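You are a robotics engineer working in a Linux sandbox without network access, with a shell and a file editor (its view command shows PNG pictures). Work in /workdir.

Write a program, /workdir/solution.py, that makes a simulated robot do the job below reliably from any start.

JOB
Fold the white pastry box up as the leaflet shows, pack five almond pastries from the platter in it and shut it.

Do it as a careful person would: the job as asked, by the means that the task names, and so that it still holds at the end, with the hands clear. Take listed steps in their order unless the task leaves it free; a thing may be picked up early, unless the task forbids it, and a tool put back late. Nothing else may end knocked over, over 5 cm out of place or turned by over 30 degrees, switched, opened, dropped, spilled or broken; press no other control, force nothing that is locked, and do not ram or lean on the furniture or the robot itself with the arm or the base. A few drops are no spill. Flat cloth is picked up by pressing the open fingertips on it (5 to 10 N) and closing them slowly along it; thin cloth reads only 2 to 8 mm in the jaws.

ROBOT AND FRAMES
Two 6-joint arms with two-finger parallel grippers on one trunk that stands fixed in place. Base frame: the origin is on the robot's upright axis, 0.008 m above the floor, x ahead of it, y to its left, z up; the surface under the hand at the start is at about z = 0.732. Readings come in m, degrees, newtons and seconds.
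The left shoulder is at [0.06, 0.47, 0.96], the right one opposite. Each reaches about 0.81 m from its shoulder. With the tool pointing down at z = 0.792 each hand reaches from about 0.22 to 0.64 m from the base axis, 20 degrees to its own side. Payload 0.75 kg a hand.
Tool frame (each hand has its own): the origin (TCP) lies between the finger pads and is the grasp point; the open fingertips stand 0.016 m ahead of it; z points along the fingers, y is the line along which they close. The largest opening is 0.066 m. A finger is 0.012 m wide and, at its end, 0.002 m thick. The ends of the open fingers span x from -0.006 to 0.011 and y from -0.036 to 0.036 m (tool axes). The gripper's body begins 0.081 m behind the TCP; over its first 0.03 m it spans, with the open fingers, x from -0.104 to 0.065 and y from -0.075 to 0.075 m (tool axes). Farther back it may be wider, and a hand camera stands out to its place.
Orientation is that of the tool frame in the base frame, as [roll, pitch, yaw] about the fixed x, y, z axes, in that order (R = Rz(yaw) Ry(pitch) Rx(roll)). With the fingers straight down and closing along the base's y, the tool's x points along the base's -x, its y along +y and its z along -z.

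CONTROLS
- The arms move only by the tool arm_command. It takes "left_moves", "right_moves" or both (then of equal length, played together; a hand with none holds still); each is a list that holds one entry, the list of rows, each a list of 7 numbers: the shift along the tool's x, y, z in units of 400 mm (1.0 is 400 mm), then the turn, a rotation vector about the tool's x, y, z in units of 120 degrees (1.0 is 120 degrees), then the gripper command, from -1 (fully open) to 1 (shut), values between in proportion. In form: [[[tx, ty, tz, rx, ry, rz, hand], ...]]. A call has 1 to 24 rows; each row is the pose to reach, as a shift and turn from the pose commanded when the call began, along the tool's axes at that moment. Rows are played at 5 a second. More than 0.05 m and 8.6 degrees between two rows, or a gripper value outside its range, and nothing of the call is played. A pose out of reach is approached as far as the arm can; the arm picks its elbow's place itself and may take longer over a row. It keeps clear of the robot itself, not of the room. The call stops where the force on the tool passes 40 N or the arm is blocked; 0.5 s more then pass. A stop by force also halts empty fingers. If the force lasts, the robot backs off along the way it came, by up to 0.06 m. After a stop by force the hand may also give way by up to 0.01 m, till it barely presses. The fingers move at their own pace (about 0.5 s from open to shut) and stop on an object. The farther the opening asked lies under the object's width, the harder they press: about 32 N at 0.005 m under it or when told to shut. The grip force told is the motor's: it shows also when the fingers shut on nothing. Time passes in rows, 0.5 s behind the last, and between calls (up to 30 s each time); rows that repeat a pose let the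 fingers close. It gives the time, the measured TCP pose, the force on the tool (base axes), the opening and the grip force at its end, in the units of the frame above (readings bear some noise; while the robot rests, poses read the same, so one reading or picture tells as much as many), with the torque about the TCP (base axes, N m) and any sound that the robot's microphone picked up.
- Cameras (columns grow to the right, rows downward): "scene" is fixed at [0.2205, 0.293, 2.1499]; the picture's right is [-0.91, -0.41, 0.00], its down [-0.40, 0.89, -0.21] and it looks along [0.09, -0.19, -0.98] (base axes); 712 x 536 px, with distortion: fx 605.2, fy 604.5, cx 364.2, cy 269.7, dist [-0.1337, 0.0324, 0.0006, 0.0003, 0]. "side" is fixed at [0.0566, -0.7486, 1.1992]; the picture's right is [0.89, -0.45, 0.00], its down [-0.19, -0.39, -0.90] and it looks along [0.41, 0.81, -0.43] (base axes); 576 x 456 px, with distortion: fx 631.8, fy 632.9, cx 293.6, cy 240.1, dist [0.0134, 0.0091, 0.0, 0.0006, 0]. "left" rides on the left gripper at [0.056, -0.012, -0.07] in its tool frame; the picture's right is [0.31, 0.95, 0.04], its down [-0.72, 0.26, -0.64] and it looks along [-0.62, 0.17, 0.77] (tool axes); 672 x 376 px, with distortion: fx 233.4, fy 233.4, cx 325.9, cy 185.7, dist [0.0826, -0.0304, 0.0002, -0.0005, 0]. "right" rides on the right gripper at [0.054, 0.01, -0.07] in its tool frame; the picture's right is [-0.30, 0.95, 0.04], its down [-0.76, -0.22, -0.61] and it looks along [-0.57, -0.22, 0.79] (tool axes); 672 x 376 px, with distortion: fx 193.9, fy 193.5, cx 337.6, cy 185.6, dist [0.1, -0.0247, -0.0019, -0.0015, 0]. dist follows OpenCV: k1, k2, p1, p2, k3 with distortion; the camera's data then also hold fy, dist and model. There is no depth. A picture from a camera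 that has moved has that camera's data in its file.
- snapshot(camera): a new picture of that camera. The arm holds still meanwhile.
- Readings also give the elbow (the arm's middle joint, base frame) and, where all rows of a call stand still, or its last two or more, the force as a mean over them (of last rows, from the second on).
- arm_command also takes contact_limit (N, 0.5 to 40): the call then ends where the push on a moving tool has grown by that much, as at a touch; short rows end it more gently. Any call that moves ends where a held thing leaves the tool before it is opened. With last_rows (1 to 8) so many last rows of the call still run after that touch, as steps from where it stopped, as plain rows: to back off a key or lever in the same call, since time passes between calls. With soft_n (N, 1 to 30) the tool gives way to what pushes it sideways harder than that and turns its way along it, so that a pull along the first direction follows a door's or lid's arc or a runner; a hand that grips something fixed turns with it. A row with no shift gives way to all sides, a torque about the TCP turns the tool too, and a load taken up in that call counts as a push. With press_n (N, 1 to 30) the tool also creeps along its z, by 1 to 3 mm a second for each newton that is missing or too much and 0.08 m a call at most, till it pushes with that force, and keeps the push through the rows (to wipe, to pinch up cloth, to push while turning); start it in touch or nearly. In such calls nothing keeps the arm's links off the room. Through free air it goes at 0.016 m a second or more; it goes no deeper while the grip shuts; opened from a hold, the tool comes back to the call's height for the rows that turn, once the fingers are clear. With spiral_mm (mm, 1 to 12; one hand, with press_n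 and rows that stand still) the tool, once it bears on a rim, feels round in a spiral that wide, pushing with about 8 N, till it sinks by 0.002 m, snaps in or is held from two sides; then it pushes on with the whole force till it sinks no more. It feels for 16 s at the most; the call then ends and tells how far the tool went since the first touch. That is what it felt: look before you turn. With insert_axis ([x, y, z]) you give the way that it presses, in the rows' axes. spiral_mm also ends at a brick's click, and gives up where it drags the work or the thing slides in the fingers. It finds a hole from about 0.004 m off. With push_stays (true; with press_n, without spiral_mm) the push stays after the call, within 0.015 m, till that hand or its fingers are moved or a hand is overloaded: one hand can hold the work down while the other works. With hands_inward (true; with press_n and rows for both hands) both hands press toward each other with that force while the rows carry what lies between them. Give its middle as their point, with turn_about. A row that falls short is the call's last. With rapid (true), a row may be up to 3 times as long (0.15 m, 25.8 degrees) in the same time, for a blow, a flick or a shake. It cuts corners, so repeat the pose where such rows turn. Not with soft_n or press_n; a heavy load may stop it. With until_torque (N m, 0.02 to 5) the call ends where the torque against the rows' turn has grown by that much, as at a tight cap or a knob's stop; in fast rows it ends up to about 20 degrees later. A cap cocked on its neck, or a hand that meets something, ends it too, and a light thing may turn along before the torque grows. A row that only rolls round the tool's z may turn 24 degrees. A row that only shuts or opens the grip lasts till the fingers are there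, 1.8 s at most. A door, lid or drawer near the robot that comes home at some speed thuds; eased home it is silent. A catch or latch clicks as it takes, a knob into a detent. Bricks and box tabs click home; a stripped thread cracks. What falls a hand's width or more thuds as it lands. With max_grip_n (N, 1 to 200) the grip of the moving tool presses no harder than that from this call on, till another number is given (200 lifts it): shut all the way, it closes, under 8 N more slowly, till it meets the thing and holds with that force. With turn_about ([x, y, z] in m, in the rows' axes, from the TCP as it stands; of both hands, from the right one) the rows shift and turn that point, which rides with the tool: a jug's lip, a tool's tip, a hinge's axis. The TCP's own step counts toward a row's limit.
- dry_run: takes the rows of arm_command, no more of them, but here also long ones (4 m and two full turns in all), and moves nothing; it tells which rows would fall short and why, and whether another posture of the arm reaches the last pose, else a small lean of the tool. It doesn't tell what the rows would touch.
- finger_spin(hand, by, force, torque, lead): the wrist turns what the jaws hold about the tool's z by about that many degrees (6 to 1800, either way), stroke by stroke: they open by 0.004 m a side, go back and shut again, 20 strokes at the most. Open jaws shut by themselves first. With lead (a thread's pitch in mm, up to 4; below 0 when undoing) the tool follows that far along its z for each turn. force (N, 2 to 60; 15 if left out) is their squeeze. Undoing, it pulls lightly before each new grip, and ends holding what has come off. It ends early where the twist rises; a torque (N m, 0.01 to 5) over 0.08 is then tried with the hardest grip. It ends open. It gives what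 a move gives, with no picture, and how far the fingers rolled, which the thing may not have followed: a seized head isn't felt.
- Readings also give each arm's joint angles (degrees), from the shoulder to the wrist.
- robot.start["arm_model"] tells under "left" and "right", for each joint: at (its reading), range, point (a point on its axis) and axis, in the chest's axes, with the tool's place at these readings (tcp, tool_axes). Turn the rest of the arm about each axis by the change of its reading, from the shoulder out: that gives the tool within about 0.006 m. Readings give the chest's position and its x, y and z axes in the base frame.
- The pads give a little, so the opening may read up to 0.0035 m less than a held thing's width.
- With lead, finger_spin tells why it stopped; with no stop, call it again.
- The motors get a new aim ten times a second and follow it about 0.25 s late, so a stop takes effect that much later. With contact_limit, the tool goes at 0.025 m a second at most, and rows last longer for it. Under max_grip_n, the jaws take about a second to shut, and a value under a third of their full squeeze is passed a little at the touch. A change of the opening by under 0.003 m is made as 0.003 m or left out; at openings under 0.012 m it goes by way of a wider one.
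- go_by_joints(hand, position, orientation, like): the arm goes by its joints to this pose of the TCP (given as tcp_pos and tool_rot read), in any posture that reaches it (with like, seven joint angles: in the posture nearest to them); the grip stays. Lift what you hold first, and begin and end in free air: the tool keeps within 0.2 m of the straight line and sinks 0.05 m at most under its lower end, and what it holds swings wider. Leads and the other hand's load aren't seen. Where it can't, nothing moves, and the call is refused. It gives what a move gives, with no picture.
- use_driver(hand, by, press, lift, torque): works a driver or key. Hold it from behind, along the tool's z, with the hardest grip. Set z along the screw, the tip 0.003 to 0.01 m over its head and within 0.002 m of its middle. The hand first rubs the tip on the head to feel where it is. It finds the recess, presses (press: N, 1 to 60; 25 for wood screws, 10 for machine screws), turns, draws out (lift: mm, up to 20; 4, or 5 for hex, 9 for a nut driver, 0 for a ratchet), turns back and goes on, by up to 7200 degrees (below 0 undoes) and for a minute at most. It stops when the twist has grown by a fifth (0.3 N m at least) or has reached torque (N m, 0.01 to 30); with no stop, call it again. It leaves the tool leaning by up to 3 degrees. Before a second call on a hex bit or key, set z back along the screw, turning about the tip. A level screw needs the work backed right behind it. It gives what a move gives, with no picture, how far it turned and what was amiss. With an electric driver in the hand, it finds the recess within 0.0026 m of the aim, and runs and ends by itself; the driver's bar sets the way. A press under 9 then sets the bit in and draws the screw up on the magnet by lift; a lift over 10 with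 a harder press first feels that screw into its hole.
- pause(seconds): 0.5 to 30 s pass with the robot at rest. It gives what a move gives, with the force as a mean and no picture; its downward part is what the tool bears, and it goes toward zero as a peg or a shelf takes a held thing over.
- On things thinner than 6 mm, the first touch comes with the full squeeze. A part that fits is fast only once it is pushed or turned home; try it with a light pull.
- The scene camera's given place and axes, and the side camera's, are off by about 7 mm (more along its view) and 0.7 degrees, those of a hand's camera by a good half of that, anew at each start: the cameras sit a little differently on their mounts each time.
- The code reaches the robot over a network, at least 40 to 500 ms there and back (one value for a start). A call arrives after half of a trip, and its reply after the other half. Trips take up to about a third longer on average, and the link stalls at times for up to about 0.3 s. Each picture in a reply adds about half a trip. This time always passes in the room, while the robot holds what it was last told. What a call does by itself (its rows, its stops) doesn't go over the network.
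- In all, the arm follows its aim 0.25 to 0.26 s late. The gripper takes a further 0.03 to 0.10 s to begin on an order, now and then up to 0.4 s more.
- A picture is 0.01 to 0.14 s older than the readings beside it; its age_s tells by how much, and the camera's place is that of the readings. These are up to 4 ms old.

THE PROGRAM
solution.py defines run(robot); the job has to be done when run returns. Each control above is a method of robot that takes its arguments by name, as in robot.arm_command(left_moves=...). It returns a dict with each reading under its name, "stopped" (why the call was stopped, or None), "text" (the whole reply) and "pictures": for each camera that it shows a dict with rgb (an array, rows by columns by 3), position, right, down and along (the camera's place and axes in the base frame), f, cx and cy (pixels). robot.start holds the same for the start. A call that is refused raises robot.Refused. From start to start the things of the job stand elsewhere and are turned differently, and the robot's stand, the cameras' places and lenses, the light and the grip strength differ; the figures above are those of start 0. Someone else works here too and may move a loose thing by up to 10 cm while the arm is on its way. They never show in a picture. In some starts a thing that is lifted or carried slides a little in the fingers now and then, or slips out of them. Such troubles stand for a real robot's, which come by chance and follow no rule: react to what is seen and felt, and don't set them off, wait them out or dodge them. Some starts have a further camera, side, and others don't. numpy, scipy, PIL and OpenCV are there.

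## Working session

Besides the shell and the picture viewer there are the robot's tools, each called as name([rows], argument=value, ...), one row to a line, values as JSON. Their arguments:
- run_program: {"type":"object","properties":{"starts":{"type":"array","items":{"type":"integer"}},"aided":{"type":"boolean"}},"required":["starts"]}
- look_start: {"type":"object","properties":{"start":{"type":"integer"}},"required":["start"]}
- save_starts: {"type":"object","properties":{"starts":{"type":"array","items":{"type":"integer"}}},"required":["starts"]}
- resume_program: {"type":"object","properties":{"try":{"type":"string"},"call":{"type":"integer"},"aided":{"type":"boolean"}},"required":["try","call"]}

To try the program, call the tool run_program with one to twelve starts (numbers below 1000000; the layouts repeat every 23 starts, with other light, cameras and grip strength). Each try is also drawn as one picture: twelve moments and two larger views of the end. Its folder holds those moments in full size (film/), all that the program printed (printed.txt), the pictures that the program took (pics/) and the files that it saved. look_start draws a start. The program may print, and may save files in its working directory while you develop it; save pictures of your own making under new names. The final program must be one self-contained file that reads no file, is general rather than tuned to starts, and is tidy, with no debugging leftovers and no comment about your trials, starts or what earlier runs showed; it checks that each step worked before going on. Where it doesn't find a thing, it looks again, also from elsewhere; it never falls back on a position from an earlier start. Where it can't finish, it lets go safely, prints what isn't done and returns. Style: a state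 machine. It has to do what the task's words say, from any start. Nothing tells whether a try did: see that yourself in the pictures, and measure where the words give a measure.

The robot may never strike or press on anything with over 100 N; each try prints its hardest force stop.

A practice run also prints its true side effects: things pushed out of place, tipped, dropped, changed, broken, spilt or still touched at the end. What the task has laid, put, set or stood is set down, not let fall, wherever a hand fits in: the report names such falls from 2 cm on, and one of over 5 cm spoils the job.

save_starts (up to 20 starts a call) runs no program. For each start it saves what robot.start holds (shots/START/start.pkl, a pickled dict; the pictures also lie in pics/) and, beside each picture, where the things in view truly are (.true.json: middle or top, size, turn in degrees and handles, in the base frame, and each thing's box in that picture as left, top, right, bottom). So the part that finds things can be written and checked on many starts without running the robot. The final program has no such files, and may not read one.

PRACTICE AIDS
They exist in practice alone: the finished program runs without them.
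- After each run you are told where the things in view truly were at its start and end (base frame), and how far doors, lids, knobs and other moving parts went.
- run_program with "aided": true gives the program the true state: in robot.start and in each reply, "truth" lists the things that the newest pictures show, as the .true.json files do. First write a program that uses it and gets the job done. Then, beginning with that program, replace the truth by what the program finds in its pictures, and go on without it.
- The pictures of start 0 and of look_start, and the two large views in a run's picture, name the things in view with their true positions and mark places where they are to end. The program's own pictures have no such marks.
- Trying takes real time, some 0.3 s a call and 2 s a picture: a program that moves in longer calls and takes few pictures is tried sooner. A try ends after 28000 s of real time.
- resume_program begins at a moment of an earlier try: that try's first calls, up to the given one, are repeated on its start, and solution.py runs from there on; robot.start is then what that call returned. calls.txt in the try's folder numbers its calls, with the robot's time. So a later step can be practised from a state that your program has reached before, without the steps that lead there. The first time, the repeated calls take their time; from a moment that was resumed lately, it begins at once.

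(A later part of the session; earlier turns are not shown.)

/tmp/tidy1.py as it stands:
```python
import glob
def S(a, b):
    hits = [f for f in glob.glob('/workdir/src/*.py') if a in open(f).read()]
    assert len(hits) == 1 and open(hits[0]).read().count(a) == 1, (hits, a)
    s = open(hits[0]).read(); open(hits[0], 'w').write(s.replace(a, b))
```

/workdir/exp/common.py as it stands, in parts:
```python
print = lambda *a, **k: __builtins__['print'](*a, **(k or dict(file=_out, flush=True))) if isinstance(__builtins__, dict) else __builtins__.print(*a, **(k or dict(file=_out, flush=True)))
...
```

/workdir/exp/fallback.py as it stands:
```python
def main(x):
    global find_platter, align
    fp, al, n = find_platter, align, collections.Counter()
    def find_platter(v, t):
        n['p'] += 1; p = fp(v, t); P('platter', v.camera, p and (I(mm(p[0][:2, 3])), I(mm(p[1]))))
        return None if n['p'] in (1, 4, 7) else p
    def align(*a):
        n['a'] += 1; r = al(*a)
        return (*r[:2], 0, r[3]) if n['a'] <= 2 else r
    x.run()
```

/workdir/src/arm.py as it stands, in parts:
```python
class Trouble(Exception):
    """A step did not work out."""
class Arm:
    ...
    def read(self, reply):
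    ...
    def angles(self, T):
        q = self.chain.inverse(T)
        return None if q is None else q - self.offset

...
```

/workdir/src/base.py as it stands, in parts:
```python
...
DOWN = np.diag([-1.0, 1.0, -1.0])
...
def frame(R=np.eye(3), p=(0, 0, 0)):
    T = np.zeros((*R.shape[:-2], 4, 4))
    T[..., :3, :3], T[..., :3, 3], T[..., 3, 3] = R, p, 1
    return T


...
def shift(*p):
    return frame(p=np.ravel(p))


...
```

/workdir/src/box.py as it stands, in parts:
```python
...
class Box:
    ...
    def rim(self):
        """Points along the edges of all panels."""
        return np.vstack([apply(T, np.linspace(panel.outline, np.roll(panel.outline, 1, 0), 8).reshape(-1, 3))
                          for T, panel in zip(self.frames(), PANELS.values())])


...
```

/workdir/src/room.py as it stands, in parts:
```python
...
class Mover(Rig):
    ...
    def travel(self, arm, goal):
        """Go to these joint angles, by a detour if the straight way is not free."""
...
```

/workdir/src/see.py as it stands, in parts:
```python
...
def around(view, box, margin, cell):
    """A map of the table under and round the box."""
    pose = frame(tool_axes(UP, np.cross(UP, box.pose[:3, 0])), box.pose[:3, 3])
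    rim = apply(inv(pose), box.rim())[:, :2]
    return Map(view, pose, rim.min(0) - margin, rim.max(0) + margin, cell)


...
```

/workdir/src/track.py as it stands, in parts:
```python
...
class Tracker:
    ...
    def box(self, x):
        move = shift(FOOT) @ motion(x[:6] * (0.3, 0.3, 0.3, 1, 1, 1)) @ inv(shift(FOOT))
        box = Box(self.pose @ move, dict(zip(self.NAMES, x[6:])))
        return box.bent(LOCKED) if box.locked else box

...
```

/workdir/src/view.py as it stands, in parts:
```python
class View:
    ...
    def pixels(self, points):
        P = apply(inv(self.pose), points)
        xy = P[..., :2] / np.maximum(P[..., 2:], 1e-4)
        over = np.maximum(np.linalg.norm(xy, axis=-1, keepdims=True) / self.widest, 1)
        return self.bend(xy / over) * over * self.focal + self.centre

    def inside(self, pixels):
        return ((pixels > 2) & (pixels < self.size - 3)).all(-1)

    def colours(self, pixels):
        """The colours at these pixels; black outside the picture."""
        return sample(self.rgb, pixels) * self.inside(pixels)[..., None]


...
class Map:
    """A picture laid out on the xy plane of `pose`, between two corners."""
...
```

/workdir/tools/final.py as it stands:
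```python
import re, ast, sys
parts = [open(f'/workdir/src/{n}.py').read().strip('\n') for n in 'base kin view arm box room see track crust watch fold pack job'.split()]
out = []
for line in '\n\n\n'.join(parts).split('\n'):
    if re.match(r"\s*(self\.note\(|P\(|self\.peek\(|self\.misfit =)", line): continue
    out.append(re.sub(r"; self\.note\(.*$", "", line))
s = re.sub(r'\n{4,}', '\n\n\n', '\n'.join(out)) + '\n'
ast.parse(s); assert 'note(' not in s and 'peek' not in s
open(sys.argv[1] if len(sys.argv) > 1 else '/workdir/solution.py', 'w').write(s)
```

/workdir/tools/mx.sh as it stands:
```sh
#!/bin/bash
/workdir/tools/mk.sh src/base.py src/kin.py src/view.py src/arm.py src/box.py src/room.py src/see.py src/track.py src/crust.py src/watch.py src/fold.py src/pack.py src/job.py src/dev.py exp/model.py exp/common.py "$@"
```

```bash
cd /workdir && cat > /tmp/t5.py <<'E'
exec(open('/tmp/tidy1.py').read())
S('''        self.first_posture, self.aim_gap = self.q, self.gap
''', '''        self.aim_gap = self.gap
''')
S('''        """A view from this hand, high over the table as it stood at first."""
        self.travel(arm, arm.first_posture)
''', '''        """A view from this hand, high over its side of the table."""
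        self.travel(arm, arm.angles(frame(DOWN, (0.36, 0.14 if arm is self.left else -0.22, self.table + 0.29))))
''')
S('''        tint = colours[:, 2] / colours[:, 0]
''', '''        if len(colours) < 20:
            raise Trouble("the picture shows neither card nor table")
        tint = colours[:, 2] / colours[:, 0]
''')
S('''            chart = around(view, self.box, 0.08, 0.005) if self.box else Map(
                view, shift(0, 0, self.table), (0.25, -0.35), (0.62, 0.55), 0.005)
''', '''            if self.box and view.inside(view.pixels(self.box.rim())).mean() > 0.2:
                chart = around(view, self.box, 0.08, 0.005)
            else:
                chart = Map(view, shift(0, 0, self.table), (0.25, -0.35), (0.62, 0.55), 0.005)
''')
S('''        except Trouble as trouble:
            print(f"While''', '''        except (Trouble, self.robot.Refused, ValueError, IndexError, cv2.error) as trouble:
            print(f"While''')
S('''"""The result of the action, or None if the box had to be moved first or something went wrong."""''',
  '''"""The result of the action, or None if the box had to be moved first, or a move or a fit went wrong."""''')
E
python3 /tmp/t5.py && sed -i 's/    x.run()/    x.calibrate(); x.find_pastries(); x.find_pastries(); x.find_pastries()/' exp/fallback.py && tools/mx.sh exp/fallback.py
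```

```text
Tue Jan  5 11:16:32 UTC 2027
```

run_program(starts=[236,237], aided=true)

```text
start 236: the program ran to its end; ended at 197 s after 105 calls; force stops 0; side effects: none; picture: runs/083_start236/film.png
truly, at the start (base frame, m): white pastry box middle [0.418, 0.186, 0.738], turned 16.0 degrees; almond pastry middle [0.377, -0.111, 0.751], turned 67.0 degrees; white pastry box inside top [0.417, 0.188, 0.739], turned 16.0 degrees; almond pastry middle [0.448, -0.142, 0.751], turned 63.0 degrees; almond pastry middle [0.552, -0.229, 0.751], turned -116.0 degrees; almond pastry middle [0.49, -0.187, 0.751], turned 72.0 degrees; almond pastry middle [0.611, -0.239, 0.751], turned 53.0 degrees; white pastry box left front ear middle [0.319, 0.036, 0.738], turned to -0.0 degrees (shut 90.0, open 0.0); white pastry box left side middle [0.287, 0.149, 0.738], turned to 0.0 degrees (shut 90.0, open 0.0); white pastry box front wall middle [0.449, 0.075, 0.738], turned to -0.0 degrees (shut 90.0, open 0.0); white pastry box wall top middle [0.457, 0.048, 0.738], turned to -0.0 degrees (shut 90.0, open 0.0); white pastry box inner wall middle [0.465, 0.021, 0.738], turned to -0.0 degrees (shut 90.0, open 0.0); white pastry box left back ear middle [0.255, 0.261, 0.738], turned to 0.0 degrees (shut 90.0, open 0.0); white pastry box back wall middle [0.386, 0.298, 0.738], turned to -0.0 degrees (shut 90.0, open 0.0); white pastry box right front ear middle [0.581, 0.111, 0.738], turned to -0.0 degrees (shut 90.0, open 0.0); white pastry box right side middle [0.549, 0.224, 0.738], turned to 0.0 degrees (shut 90.0, open 0.0)
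truly, at the end (base frame, m): white pastry box middle [0.418, 0.186, 0.738], turned 16.0 degrees; almond pastry middle [0.377, -0.111, 0.751], turned 67.0 degrees; white pastry box inside top [0.417, 0.188, 0.739], turned 16.0 degrees; almond pastry middle [0.448, -0.142, 0.751], turned 63.0 degrees; almond pastry middle [0.552, -0.229, 0.751], turned -116.0 degrees; almond pastry middle [0.49, -0.187, 0.751], turned 72.0 degrees; almond pastry middle [0.611, -0.239, 0.751], turned 53.0 degrees; white pastry box lid flap middle [0.327, 0.508, 0.738], turned to 0.0 degrees (shut 90.0, open 0.0)
truly, parts that move: white pastry box left front ear turns from 90 (shut) to 0 (open) degrees: -0 at the start, -0 to -0 on the way, -0 at the end; white pastry box left side turns from 90 (shut) to 0 (open) degrees: 0 at the start, 0 to 0 on the way, 0 at the end; white pastry box front wall turns from 90 (shut) to 0 (open) degrees: -0 at the start, -0 to -0 on the way, -0 at the end; white pastry box wall top turns from 90 (shut) to 0 (open) degrees: -0 at the start, -0 to -0 on the way, -0 at the end; white pastry box inner wall turns from 90 (shut) to 0 (open) degrees: -0 at the start, -0 to -0 on the way, -0 at the end; white pastry box left back ear turns from 90 (shut) to 0 (open) degrees: 0 at the start, 0 to 0 on the way, 0 at the end; white pastry box back wall turns from 90 (shut) to 0 (open) degrees: -0 at the start, -0 to -0 on the way, -0 at the end; white pastry box right front ear turns from 90 (shut) to 0 (open) degrees: -0 at the start, -0 to -0 on the way, -0 at the end

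start 237: the program ran to its end; ended at 160 s after 104 calls; force stops 0; side effects: none; picture: runs/083_start237/film.png
truly, at the start (base frame, m): white pastry box middle [0.444, 0.232, 0.741], turned 12.0 degrees; almond pastry middle [0.62, -0.166, 0.755], turned -108.0 degrees; white pastry box inside top [0.444, 0.234, 0.742], turned 12.0 degrees; almond pastry middle [0.498, -0.151, 0.755], turned -117.0 degrees; almond pastry middle [0.568, -0.132, 0.755], turned 87.0 degrees; almond pastry middle [0.445, -0.142, 0.755], turned 66.0 degrees; almond pastry middle [0.679, -0.165, 0.755], turned 59.0 degrees; white pastry box left side middle [0.311, 0.203, 0.741], turned to 0.0 degrees (shut 90.0, open 0.0); white pastry box left front ear middle [0.336, 0.088, 0.741], turned to -0.0 degrees (shut 90.0, open 0.0); white pastry box left back ear middle [0.287, 0.316, 0.741], turned to 0.0 degrees (shut 90.0, open 0.0); white pastry box front wall middle [0.469, 0.118, 0.741], turned to -0.0 degrees (shut 90.0, open 0.0); white pastry box wall top middle [0.475, 0.091, 0.741], turned to -0.0 degrees (shut 90.0, open 0.0); white pastry box inner wall middle [0.481, 0.064, 0.741], turned to -0.0 degrees (shut 90.0, open 0.0); white pastry box back wall middle [0.42, 0.346, 0.741], turned to -0.0 degrees (shut 90.0, open 0.0); white pastry box left lid wing middle [0.272, 0.431, 0.741], turned to 0.0 degrees (shut 90.0, open 0.0); white pastry box right side middle [0.578, 0.261, 0.741], turned to 0.0 degrees (shut 90.0, open 0.0)
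truly, at the end (base frame, m): white pastry box middle [0.444, 0.232, 0.741], turned 12.0 degrees; almond pastry middle [0.62, -0.166, 0.755], turned -108.0 degrees; white pastry box inside top [0.444, 0.234, 0.742], turned 12.0 degrees; almond pastry middle [0.498, -0.151, 0.755], turned -117.0 degrees; almond pastry middle [0.568, -0.132, 0.755], turned 87.0 degrees; almond pastry middle [0.445, -0.142, 0.755], turned 66.0 degrees; almond pastry middle [0.679, -0.165, 0.755], turned 59.0 degrees; white pastry box lid flap middle [0.374, 0.558, 0.741], turned to 0.0 degrees (shut 90.0, open 0.0)
truly, parts that move: white pastry box left side turns from 90 (shut) to 0 (open) degrees: 0 at the start, 0 to 0 on the way, 0 at the end; white pastry box left front ear turns from 90 (shut) to 0 (open) degrees: -0 at the start, -0 to -0 on the way, -0 at the end; white pastry box left back ear turns from 90 (shut) to 0 (open) degrees: 0 at the start, 0 to 0 on the way, 0 at the end; white pastry box front wall turns from 90 (shut) to 0 (open) degrees: -0 at the start, -0 to -0 on the way, -0 at the end; white pastry box wall top turns from 90 (shut) to 0 (open) degrees: -0 at the start, -0 to -0 on the way, -0 at the end; white pastry box inner wall turns from 90 (shut) to 0 (open) degrees: -0 at the start, -0 to -0 on the way, -0 at the end; white pastry box back wall turns from 90 (shut) to 0 (open) degrees: -0 at the start, -0 to -0 on the way, -0 at the end; white pastry box left lid wing turns from 90 (shut) to 0 (open) degrees: 0 at the start, 0 to 0 on the way, 0 at the end
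```

```bash
cd /workdir && cut -c1-170 runs/083_start23[67]/out.txt; ls runs/082_start230/film; for d in runs/082_*; do grep ' see m' $d/out.txt | tail -1 | cut -c1-110; done
```

```text
platter scene ('489,-195', '166,78')
platter right ('507,-195', '170,78')
platter scene ('492,-189', '166,78')
platter scene ('492,-189', '166,78')
platter right ('495,-186', '166,78')
calib error [-0.6  2.9 -2.7 -0.7]
platter scene ('492,-189', '166,78')
 99 pastries 0 -123,-277 -63,-326 16,-435 -31,-378 66,-465
platter scene ('492,-189', '166,78')
platter right ('495,-186', '166,78')
104 pastries 1 -121,-274(0,0/2) -61,-324(0,-1/2) 15,-436(0,1/2) -32,-379(0,-2/1) 69,-463(0,-2/1)
platter scene ('492,-189', '166,78')
105 pastries 0 -121,-274 -61,-324 15,-436 -32,-379 69,-463
platter scene ('570,-144', '168,82')
platter right ('564,-144', '166,80')
 18 sight None B444,232,741 12/0 
platter scene ('564,-144', '168,82')
platter scene ('564,-144', '168,82')
platter right ('564,-141', '170,82')
calib error [ 0.4 -4.5 -0.3  1.7]
platter scene ('564,-144', '168,82')
 98 pastries 0 -29,-386 -81,-366 85,-425 42,-382 143,-437
platter scene ('564,-144', '168,82')
platter right ('564,-141', '170,82')
103 pastries 1 -29,-386(2,-2/1) -81,-366(-2,3/-0) 85,-425(2,-4/2) 43,-382(-1,2/-0) 143,-437(-3,3/1)
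platter scene ('564,-144', '168,82')
104 pastries 0 -29,-386 -81,-366 85,-425 43,-382 143,-437
00_0s.png
01_459s.png
02_908s.png
03_1157s.png
04_1413s.png
05_1555s.png
06_1621s.png
07_1670s.png
08_1727s.png
09_1775s.png
10_1826s.png
11_1921s.png
895 see m0.025 B366,51 4 back=86 lid=95 flap=88
753 see m0.026 B361,70 0 back=86 lid=95 flap=88
734 see m0.027 B354,67 -6 back=90 lid=90 flap=40 ns=91
750 see m0.019 B370,78 4 back=87 lid=95 flap=88
717 see m0.017 B369,73 6 back=85 lid=95 flap=88 ns=89
766 see m0.016 B348,86 8 back=87 lid=93 flap=41
801 see m0.017 B355,79 7 back=87 lid=95 flap=56
764 see m0.028 B375,69 6 back=87 lid=95 flap=88
701 see m0.018 B385,58 3 back=86 lid=96 flap=60
817 see m0.021 B370,61 7 back=83 lid=100 flap=88
```

```bash
cd /workdir && cat > tools/ends.py <<'E'
import sys, glob
from PIL import Image, ImageDraw
dirs = sorted(d for g in sys.argv[1:] for d in glob.glob('/workdir/runs/' + g))
W, H = 448, 251; M = Image.new('RGB', (3 * W, H * -(-len(dirs) // 3)))
for k, d in enumerate(dirs):
    f = max(glob.glob(d + '/pics/*_right.png'), key=lambda f: int(f.split('/')[-1].split('_')[0]))
    im = Image.open(f).convert('RGB').resize((W, H)); ImageDraw.Draw(im).text((4, H - 14), d.split('/')[-1] + ' ' + f.split('/')[-1], fill=(0, 255, 0))
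    M.paste(im, (k % 3 * W, k // 3 * H))
M.save('/tmp/m.png')
E
python3 tools/ends.py '082_start23[0-58]' '082_start24[01]'
```

```text
(no output)
```

View /tmp/m.png

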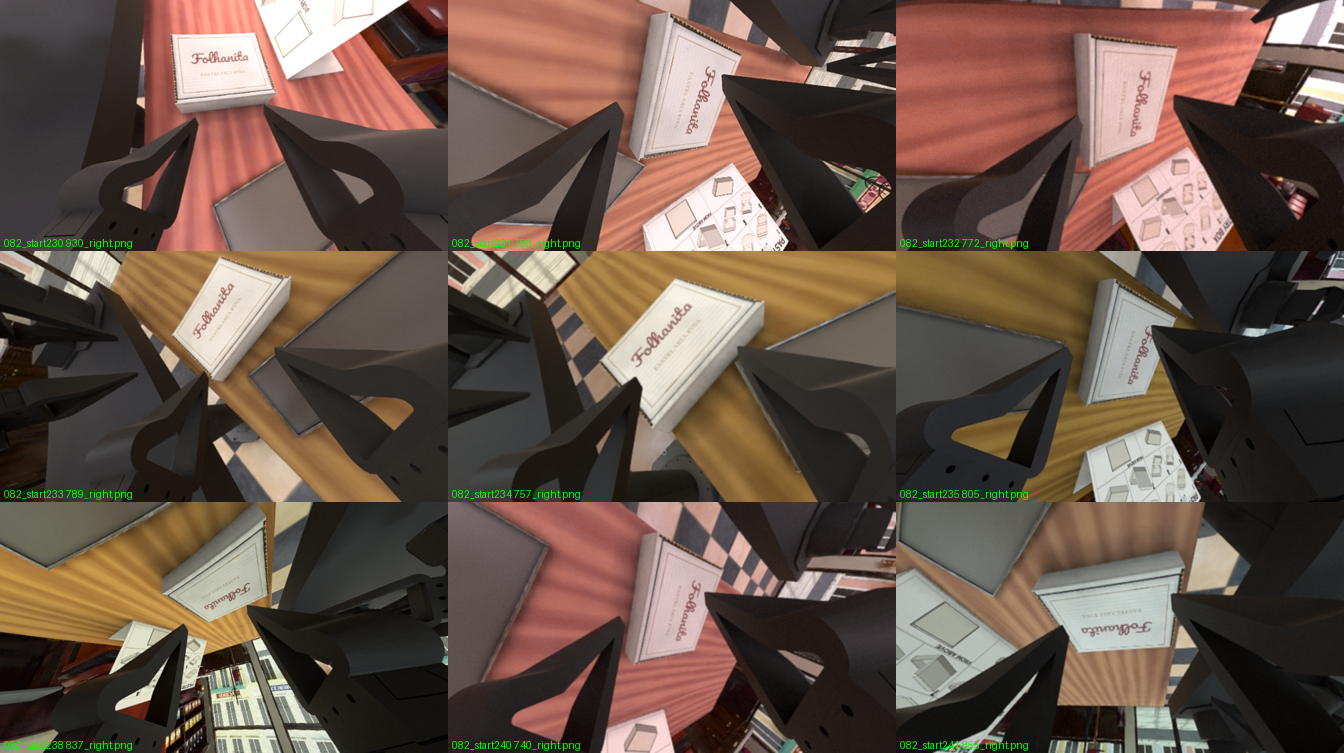

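```bash
cd /workdir && tail -5 runs/081_start97/out.txt | cut -c1-200; cp -r src /tmp/src_084; python3 tools/final.py && python3 -m py_compile solution.py && wc solution.py && grep -n 'print\|open(\|truth\|#' solution.py
```

```text
341 off r-46,-86,64 e-1,0,-2 F-7,-10,2 g51/0 B378,76,751 5/0 l=86 lf=91
342 down l-45,98,34 e0,0,-1 F-3,2,1 g40/0 r-47,-88,53 e-2,0,-2 F2,3,5 g50/0  l=90 lf=89
343 down l-45,98,34 e0,0,-1 F-3,2,2 g40/0 r-46,-88,42 e-1,-1,-3 F1,3,5 g50/0  l=94 lf=86
346 left off  
356 see m0.019 d0,0,5 flap-52  
  2675  15941 134740 solution.py
2560:                print("Not done:", ", ".join(state.value[0] for state in list(State)[list(State).index(self.state):-1]))
2579:            print(f"While {self.state.value[0]}: {trouble}")
```

run_program(starts=[242,243,244,245,246,247,248,249,250,251,252,259])

```text
start 242: the program ran to its end; ended at 1839 s after 865 calls; force stops 22, the hardest at 40 N; side effects: none; picture: runs/084_start242/film.png
truly, at the start (base frame, m): white pastry box middle [0.369, 0.103, 0.747], turned 9.0 degrees; almond pastry middle [0.47, -0.23, 0.761], turned 87.0 degrees; white pastry box inside top [0.368, 0.105, 0.749], turned 9.0 degrees; almond pastry middle [0.529, -0.21, 0.761], turned -78.0 degrees; almond pastry middle [0.34, -0.235, 0.761], turned -82.0 degrees; almond pastry middle [0.394, -0.228, 0.761], turned -76.0 degrees; almond pastry middle [0.591, -0.154, 0.761], turned 109.0 degrees; white pastry box front wall middle [0.387, -0.012, 0.747], turned to -0.0 degrees (shut 90.0, open 0.0); white pastry box wall top middle [0.392, -0.039, 0.747], turned to -0.0 degrees (shut 90.0, open 0.0); white pastry box inner wall middle [0.396, -0.066, 0.747], turned to -0.0 degrees (shut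 90.0, open 0.0); white pastry box left front ear middle [0.253, -0.035, 0.747], turned to -0.0 degrees (shut 90.0, open 0.0); platter middle [0.463, -0.215, 0.751], turned 109.0 degrees; white pastry box left side middle [0.234, 0.081, 0.747], turned to 0.0 degrees (shut 90.0, open 0.0); white pastry box right front ear middle [0.522, 0.009, 0.747], turned to -0.0 degrees (shut 90.0, open 0.0); white pastry box right side middle [0.503, 0.125, 0.747], turned to 0.0 degrees (shut 90.0, open 0.0); white pastry box back wall middle [0.35, 0.218, 0.747], turned to -0.0 degrees (shut 90.0, open 0.0)
truly, at the end (base frame, m): white pastry box middle [0.394, 0.089, 0.748], turned 4.0 degrees; almond pastry middle [0.47, -0.23, 0.761], turned 87.0 degrees; white pastry box inside top [0.394, 0.091, 0.749], turned 4.0 degrees; almond pastry middle [0.529, -0.21, 0.761], turned -78.0 degrees; almond pastry middle [0.34, -0.235, 0.761], turned -82.0 degrees; almond pastry middle [0.394, -0.228, 0.761], turned -76.0 degrees; almond pastry middle [0.591, -0.154, 0.761], turned 109.0 degrees
truly, parts that move: white pastry box front wall turns from 90 (shut) to 0 (open) degrees: -0 at the start, -1 to 91.1 on the way, 52.1 at the end; white pastry box wall top turns from 90 (shut) to 0 (open) degrees: -0 at the start, -0.1 to 85.6 on the way, 48.6 at the end; white pastry box inner wall turns from 90 (shut) to 0 (open) degrees: -0 at the start, -0.2 to 9.7 on the way, 1.4 at the end; white pastry box left front ear turns from 90 (shut) to 0 (open) degrees: -0 at the start, -72.9 to 153.4 on the way, 91.5 at the end; white pastry box left side turns from 90 (shut) to 0 (open) degrees: 0 at the start, 0 to 160.7 on the way, 87.5 at the end; white pastry box right front ear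 turns from 90 (shut) to 0 (open) degrees: -0 at the start, -73.7 to 141.2 on the way, 85.7 at the end; white pastry box right side turns from 90 (shut) to 0 (open) degrees: 0 at the start, 0 to 160.9 on the way, 87.8 at the end; white pastry box back wall turns from 90 (shut) to 0 (open) degrees: -0 at the start, -9.6 to 1.2 on the way, -0 at the end
 N (the readings are from after the stop); the commanded pose is now the measured one
While locking the inner wall: stopped in row 4 (right hand): the force on the tool passed its limit at 40 N (the readings are from after the stop); the commanded pose is now the measured one
While locking the inner wall: stopped in row 4 (right hand): the force on the tool passed its limit at 40 N (the readings are from after the stop); the commanded pose is now the measured one
While locking the inner wall: stopped in row 2 (right hand): the force on the tool passed its limit at 40 N (the readings are from after the stop); the commanded pose is now the measured one
While locking the inner wall: stopped in row 4 (right hand): the force on the tool passed its limit at 40 N (the readings are from after the stop); the commanded pose is now the measured one
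While locking the inner wall: stopped in row 3 (right hand): the force on the tool passed its limit at 40 N (the readings are from after the stop); the commanded pose is now the measured one
While locking the inner wall: stopped in row 4 (right hand): the force on the tool passed its limit at 40 N (the readings are from after the stop); the commanded pose is now the measured one
While locking the inner wall: stopped in row 2 (right hand): the force on the tool passed its limit at 40 N (the readings are from after the stop); the commanded pose is now the measured one
While locking the inner wall: stopped in row 4 (right hand): the force on the tool passed its limit at 40 N (the readings are from after the stop); the commanded pose is now the measured one
While locking the inner wall: stopped in row 3 (right hand): the force on the tool passed its limit at 40 N (the readings are from after the stop); the commanded pose is now the measured one
While locking the inner wall: stopped in row 3 (right hand): the force on the tool passed its limit at 40 N (the readings are from after the stop); the commanded pose is now the measured one
While locking the inner wall: stopped in row 4 (right hand): the force on the tool passed its limit at 40 N (the readings are from after the stop); the commanded pose is now the measured one
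While locking the inner wall: stopped in row 3 (right hand): the force on the tool passed its limit at 40 N (the readings are from after the stop); the commanded pose is now the measured one
Not done: locking the inner wall, folding the wings and the flap, raising the lid, packing the pastries, shutting the box

start 243: the program ran to its end; ended at 1814 s after 764 calls; force stops 1, the hardest at 40 N; side effects: none; picture: runs/084_start243/film.png
truly, at the start (base frame, m): white pastry box middle [0.453, 0.077, 0.746], turned -7.0 degrees; almond pastry middle [0.339, -0.287, 0.762], turned -101.0 degrees; white pastry box inside top [0.453, 0.079, 0.748], turned -7.0 degrees; almond pastry middle [0.288, -0.258, 0.762], turned -114.0 degrees; almond pastry middle [0.237, -0.21, 0.762], turned 69.0 degrees; almond pastry middle [0.408, -0.314, 0.762], turned -127.0 degrees; almond pastry middle [0.448, -0.344, 0.762], turned 57.0 degrees; white pastry box left front ear middle [0.303, -0.022, 0.746], turned to -0.0 degrees (shut 90.0, open 0.0); white pastry box left side middle [0.318, 0.095, 0.746], turned to 0.0 degrees (shut 90.0, open 0.0); white pastry box front wall middle [0.438, -0.038, 0.746], turned to -0.0 degrees (shut 90.0, open 0.0); white pastry box wall top middle [0.434, -0.066, 0.746], turned to -0.0 degrees (shut 90.0, open 0.0); white pastry box inner wall middle [0.431, -0.093, 0.746], turned to -0.0 degrees (shut 90.0, open 0.0); white pastry box left back ear middle [0.333, 0.209, 0.746], turned to 0.0 degrees (shut 90.0, open 0.0); platter middle [0.351, -0.282, 0.75], turned -118.0 degrees; white pastry box back wall middle [0.468, 0.192, 0.746], turned to -0.0 degrees (shut 90.0, open 0.0); white pastry box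 right front ear middle [0.573, -0.057, 0.746], turned to -0.0 degrees (shut 90.0, open 0.0)
truly, at the end (base frame, m): white pastry box middle [0.387, 0.022, 0.746], turned 15.0 degrees; almond pastry middle [0.37, 0.082, 0.761], turned -165.0 degrees; white pastry box inside top [0.387, 0.024, 0.748], turned 15.0 degrees; almond pastry middle [0.454, 0.023, 0.761], turned 106.0 degrees; almond pastry middle [0.413, 0.012, 0.761], turned -75.0 degrees; almond pastry middle [0.371, -0.001, 0.761], turned -75.0 degrees; almond pastry middle [0.329, -0.014, 0.761], turned -75.0 degrees
truly, parts that move: white pastry box left front ear turns from 90 (shut) to 0 (open) degrees: -0 at the start, -72.2 to 149.7 on the way, 89.6 at the end; white pastry box left side turns from 90 (shut) to 0 (open) degrees: 0 at the start, 0 to 160.4 on the way, 89.8 at the end; white pastry box front wall turns from 90 (shut) to 0 (open) degrees: -0 at the start, -1 to 90.6 on the way, 89.4 at the end; white pastry box wall top turns from 90 (shut) to 0 (open) degrees: -0 at the start, -0.1 to 104.6 on the way, 92.3 at the end; white pastry box inner wall turns from 90 (shut) to 0 (open) degrees: -0 at the start, -0 to 109.6 on the way, 86.9 at the end; white pastry box left back ear turns from 90 (shut) to 0 (open) degrees: 0 at the start, -72.6 to 151.6 on the way, 89.4 at the end; white pastry box back wall turns from 90 (shut) to 0 (open) degrees: -0 at the start, -8.3 to 90.5 on the way, 87.5 at the end; white pastry box right front ear turns from 90 (shut) to 0 (open) degrees: -0 at the start, -75.2 to 142.5 on the way, 89.6 at the end
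While locking the inner wall: stopped in row 3 (left hand): the force on the tool passed its limit at 40 N (the readings are from after the stop); the commanded pose is now the measured one

start 244: the program ran to its end; ended at 2108 s after 824 calls; force stops 0; side effects: none; picture: runs/084_start244/film.png
truly, at the start (base frame, m): white pastry box middle [0.35, 0.287, 0.748], turned -15.0 degrees; almond pastry middle [0.38, -0.118, 0.762], turned 101.0 degrees; white pastry box inside top [0.35, 0.288, 0.749], turned -15.0 degrees; almond pastry middle [0.544, -0.006, 0.762], turned 121.0 degrees; almond pastry middle [0.329, -0.16, 0.762], turned 126.0 degrees; almond pastry middle [0.498, -0.061, 0.762], turned 106.0 degrees; almond pastry middle [0.442, -0.069, 0.762], turned 113.0 degrees; white pastry box right side middle [0.481, 0.252, 0.748], turned to 0.0 degrees (shut 90.0, open 0.0); white pastry box right back ear middle [0.511, 0.364, 0.748], turned to 0.0 degrees (shut 90.0, open 0.0); white pastry box back wall middle [0.379, 0.399, 0.748], turned to -0.0 degrees (shut 90.0, open 0.0); white pastry box right front ear middle [0.451, 0.138, 0.748], turned to -0.0 degrees (shut 90.0, open 0.0); white pastry box front wall middle [0.32, 0.174, 0.748], turned to -0.0 degrees (shut 90.0, open 0.0); white pastry box wall top middle [0.313, 0.147, 0.748], turned to -0.0 degrees (shut 90.0, open 0.0); white pastry box right lid wing middle [0.531, 0.477, 0.748], turned to 0.0 degrees (shut 90.0, open 0.0); white pastry box lid middle [0.408, 0.506, 0.748], turned to 0.0 degrees (shut 90.0, open 0.0); white pastry box inner wall middle [0.305, 0.121, 0.748], turned to -0.0 degrees (shut 90.0, open 0.0)
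truly, at the end (base frame, m): white pastry box middle [0.338, 0.092, 0.748], turned 10.0 degrees; almond pastry middle [0.322, 0.149, 0.761], turned 7.0 degrees; white pastry box inside top [0.337, 0.094, 0.749], turned 10.0 degrees; almond pastry middle [0.405, 0.085, 0.761], turned 99.0 degrees; almond pastry middle [0.361, 0.078, 0.761], turned 101.0 degrees; almond pastry middle [0.319, 0.072, 0.761], turned 100.0 degrees; almond pastry middle [0.275, 0.065, 0.761], turned 99.0 degrees
truly, parts that move: white pastry box right side turns from 90 (shut) to 0 (open) degrees: 0 at the start, 0 to 161.3 on the way, 90.1 at the end; white pastry box right back ear turns from 90 (shut) to 0 (open) degrees: 0 at the start, -75.4 to 152.9 on the way, 90 at the end; white pastry box back wall turns from 90 (shut) to 0 (open) degrees: -0 at the start, -2.9 to 90.5 on the way, 87.5 at the end; white pastry box right front ear turns from 90 (shut) to 0 (open) degrees: -0 at the start, -75.1 to 146.7 on the way, 89.6 at the end; white pastry box front wall turns from 90 (shut) to 0 (open) degrees: -0 at the start, -0.2 to 90.6 on the way, 89.4 at the end; white pastry box wall top turns from 90 (shut) to 0 (open) degrees: -0 at the start, -0.1 to 104.5 on the way, 92 at the end; white pastry box right lid wing turns from 90 (shut) to 0 (open) degrees: 0 at the start, 0 to 160.8 on the way, 91.2 at the end; white pastry box lid turns from 90 (shut) to 0 (open) degrees: 0 at the start, -5.1 to 94.2 on the way, 94.2 at the end

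start 245: the program ran to its end; ended at 1588 s after 742 calls; force stops 0; side effects: none; picture: runs/084_start245/film.png
truly, at the start (base frame, m): white pastry box middle [0.456, 0.142, 0.741], turned -11.0 degrees; almond pastry middle [0.567, -0.183, 0.755], turned 116.0 degrees; white pastry box inside top [0.456, 0.144, 0.742], turned -11.0 degrees; almond pastry middle [0.441, -0.192, 0.755], turned -89.0 degrees; almond pastry middle [0.499, -0.2, 0.755], turned 101.0 degrees; almond pastry middle [0.387, -0.221, 0.755], turned 89.0 degrees; almond pastry middle [0.329, -0.232, 0.755], turned 100.0 degrees; white pastry box left front ear middle [0.299, 0.053, 0.741], turned to -0.0 degrees (shut 90.0, open 0.0); white pastry box front wall middle [0.433, 0.028, 0.741], turned to -0.0 degrees (shut 90.0, open 0.0); white pastry box wall top middle [0.428, 0.001, 0.741], turned to -0.0 degrees (shut 90.0, open 0.0); white pastry box inner wall middle [0.423, -0.026, 0.741], turned to -0.0 degrees (shut 90.0, open 0.0); white pastry box left side middle [0.322, 0.168, 0.741], turned to 0.0 degrees (shut 90.0, open 0.0); platter middle [0.444, -0.2, 0.744], turned -78.0 degrees; white pastry box right front ear middle [0.566, 0.0, 0.741], turned to -0.0 degrees (shut 90.0, open 0.0); white pastry box left back ear middle [0.345, 0.282, 0.741], turned to 0.0 degrees (shut 90.0, open 0.0); white pastry box back wall middle [0.478, 0.256, 0.741], turned to -0.0 degrees (shut 90.0, open 0.0)
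truly, at the end (base frame, m): white pastry box middle [0.373, 0.07, 0.741], turned 7.0 degrees; almond pastry middle [0.362, 0.13, 0.754], turned -173.0 degrees; white pastry box inside top [0.373, 0.072, 0.742], turned 7.0 degrees; almond pastry middle [0.44, 0.065, 0.754], turned 98.0 degrees; almond pastry middle [0.396, 0.057, 0.754], turned -82.0 degrees; almond pastry middle [0.353, 0.049, 0.754], turned 97.0 degrees; almond pastry middle [0.307, 0.043, 0.754], turned 97.0 degrees
truly, parts that move: white pastry box left front ear turns from 90 (shut) to 0 (open) degrees: -0 at the start, -68.2 to 151.1 on the way, 89.6 at the end; white pastry box front wall turns from 90 (shut) to 0 (open) degrees: -0 at the start, -0.9 to 90.6 on the way, 89.4 at the end; white pastry box wall top turns from 90 (shut) to 0 (open) degrees: -0 at the start, -0.1 to 107.7 on the way, 91.2 at the end; white pastry box inner wall turns from 90 (shut) to 0 (open) degrees: -0 at the start, -0 to 108.7 on the way, 88 at the end; white pastry box left side turns from 90 (shut) to 0 (open) degrees: 0 at the start, -0.1 to 159.4 on the way, 89.4 at the end; white pastry box right front ear turns from 90 (shut) to 0 (open) degrees: -0 at the start, -75.6 to 143.6 on the way, 89.6 at the end; white pastry box left back ear turns from 90 (shut) to 0 (open) degrees: 0 at the start, -68.4 to 154.9 on the way, 89.4 at the end; white pastry box back wall turns from 90 (shut) to 0 (open) degrees: -0 at the start, -8 to 90.5 on the way, 87.5 at the end

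start 246: the program ran to its end; ended at 1592 s after 717 calls; force stops 0; side effects: none; picture: runs/084_start246/film.png
truly, at the start (base frame, m): white pastry box middle [0.352, 0.102, 0.744], turned 18.0 degrees; almond pastry middle [0.62, -0.256, 0.759], turned 110.0 degrees; white pastry box inside top [0.352, 0.104, 0.746], turned 18.0 degrees; almond pastry middle [0.478, -0.279, 0.759], turned -75.0 degrees; almond pastry middle [0.533, -0.27, 0.759], turned -81.0 degrees; almond pastry middle [0.345, -0.296, 0.759], turned -101.0 degrees; almond pastry middle [0.424, -0.28, 0.759], turned 101.0 degrees; white pastry box front wall middle [0.388, -0.009, 0.744], turned to -0.0 degrees (shut 90.0, open 0.0); white pastry box wall top middle [0.397, -0.035, 0.744], turned to -0.0 degrees (shut 90.0, open 0.0); white pastry box left side middle [0.223, 0.06, 0.744], turned to 0.0 degrees (shut 90.0, open 0.0); white pastry box inner wall middle [0.405, -0.061, 0.744], turned to -0.0 degrees (shut 90.0, open 0.0); platter middle [0.477, -0.267, 0.748], turned -81.0 degrees; white pastry box back wall middle [0.316, 0.212, 0.744], turned to -0.0 degrees (shut 90.0, open 0.0); white pastry box right side middle [0.482, 0.144, 0.744], turned to 0.0 degrees (shut 90.0, open 0.0); white pastry box left front ear middle [0.259, -0.052, 0.744], turned to -0.0 degrees (shut 90.0, open 0.0); white pastry box right front ear middle [0.518, 0.032, 0.744], turned to -0.0 degrees (shut 90.0, open 0.0)
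truly, at the end (base frame, m): white pastry box middle [0.369, 0.061, 0.744], turned 9.0 degrees; almond pastry middle [0.357, 0.124, 0.758], turned -172.0 degrees; white pastry box inside top [0.369, 0.063, 0.746], turned 9.0 degrees; almond pastry middle [0.437, 0.051, 0.758], turned -81.0 degrees; almond pastry middle [0.393, 0.047, 0.758], turned -81.0 degrees; almond pastry middle [0.352, 0.037, 0.758], turned 98.0 degrees; almond pastry middle [0.306, 0.033, 0.758], turned -82.0 degrees
truly, parts that move: white pastry box front wall turns from 90 (shut) to 0 (open) degrees: -0 at the start, -1 to 90.6 on the way, 89.4 at the end; white pastry box wall top turns from 90 (shut) to 0 (open) degrees: -0 at the start, -0.1 to 100.9 on the way, 90.4 at the end; white pastry box left side turns from 90 (shut) to 0 (open) degrees: 0 at the start, 0 to 160.8 on the way, 90.3 at the end; white pastry box inner wall turns from 90 (shut) to 0 (open) degrees: -0 at the start, -0 to 109.8 on the way, 88.8 at the end; white pastry box back wall turns from 90 (shut) to 0 (open) degrees: -0 at the start, -3.1 to 90.5 on the way, 87.5 at the end; white pastry box right side turns from 90 (shut) to 0 (open) degrees: 0 at the start, 0 to 161.2 on the way, 90.2 at the end; white pastry box left front ear turns from 90 (shut) to 0 (open) degrees: -0 at the start, -73.3 to 152.6 on the way, 89.6 at the end; white pastry box right front ear turns from 90 (shut) to 0 (open) degrees: -0 at the start, -74.8 to 140.9 on the way, 89.6 at the end

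start 247: the program ran to its end; ended at 1685 s after 754 calls; force stops 1, the hardest at 40 N; side effects: none; picture: runs/084_start247/film.png
truly, at the start (base frame, m): white pastry box middle [0.444, 0.079, 0.743], turned 10.0 degrees; almond pastry middle [0.351, -0.305, 0.759], turned 76.0 degrees; white pastry box inside top [0.444, 0.081, 0.745], turned 10.0 degrees; almond pastry middle [0.498, -0.27, 0.759], turned -120.0 degrees; almond pastry middle [0.434, -0.288, 0.759], turned -115.0 degrees; almond pastry middle [0.561, -0.288, 0.759], turned 56.0 degrees; almond pastry middle [0.288, -0.29, 0.759], turned 90.0 degrees; platter middle [0.426, -0.294, 0.747], turned -92.0 degrees; white pastry box left side middle [0.31, 0.055, 0.743], turned to 0.0 degrees (shut 90.0, open 0.0); white pastry box left front ear middle [0.332, -0.061, 0.743], turned to -0.0 degrees (shut 90.0, open 0.0); white pastry box left back ear middle [0.29, 0.168, 0.743], turned to 0.0 degrees (shut 90.0, open 0.0); white pastry box front wall middle [0.465, -0.035, 0.743], turned to -0.0 degrees (shut 90.0, open 0.0); white pastry box wall top middle [0.47, -0.063, 0.743], turned to -0.0 degrees (shut 90.0, open 0.0); white pastry box back wall middle [0.424, 0.193, 0.743], turned to -0.0 degrees (shut 90.0, open 0.0); white pastry box inner wall middle [0.475, -0.09, 0.743], turned to -0.0 degrees (shut 90.0, open 0.0); white pastry box left lid wing middle [0.279, 0.283, 0.743], turned to 0.0 degrees (shut 90.0, open 0.0)
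truly, at the end (base frame, m): white pastry box middle [0.38, 0.065, 0.743], turned 6.0 degrees; almond pastry middle [0.378, 0.128, 0.757], turned 5.0 degrees; white pastry box inside top [0.38, 0.067, 0.745], turned 6.0 degrees; almond pastry middle [0.448, 0.053, 0.757], turned -86.0 degrees; almond pastry middle [0.403, 0.044, 0.757], turned 95.0 degrees; almond pastry middle [0.359, 0.047, 0.757], turned 95.0 degrees; almond pastry middle [0.317, 0.038, 0.757], turned 95.0 degrees
truly, parts that move: white pastry box left side turns from 90 (shut) to 0 (open) degrees: 0 at the start, -0.1 to 160.9 on the way, 90 at the end; white pastry box left front ear turns from 90 (shut) to 0 (open) degrees: -0 at the start, -73.7 to 151.7 on the way, 89.6 at the end; white pastry box left back ear turns from 90 (shut) to 0 (open) degrees: 0 at the start, -74.1 to 148.9 on the way, 89.4 at the end; white pastry box front wall turns from 90 (shut) to 0 (open) degrees: -0 at the start, -0.5 to 90.5 on the way, 89.4 at the end; white pastry box wall top turns from 90 (shut) to 0 (open) degrees: -0 at the start, -0.1 to 101.7 on the way, 91.8 at the end; white pastry box back wall turns from 90 (shut) to 0 (open) degrees: -0 at the start, -2.3 to 90.5 on the way, 87.5 at the end; white pastry box inner wall turns from 90 (shut) to 0 (open) degrees: -0 at the start, -0 to 110.3 on the way, 87.4 at the end; white pastry box left lid wing turns from 90 (shut) to 0 (open) degrees: 0 at the start, 0 to 158.1 on the way, 93.1 at the end
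While locking the inner wall: stopped in row 2 (left hand): the force on the tool passed its limit at 40 N (the readings are from after the stop); the commanded pose is now the measured one

start 248: the program ran to its end; ended at 1606 s after 741 calls; force stops 0; side effects: none; picture: runs/084_start248/film.png
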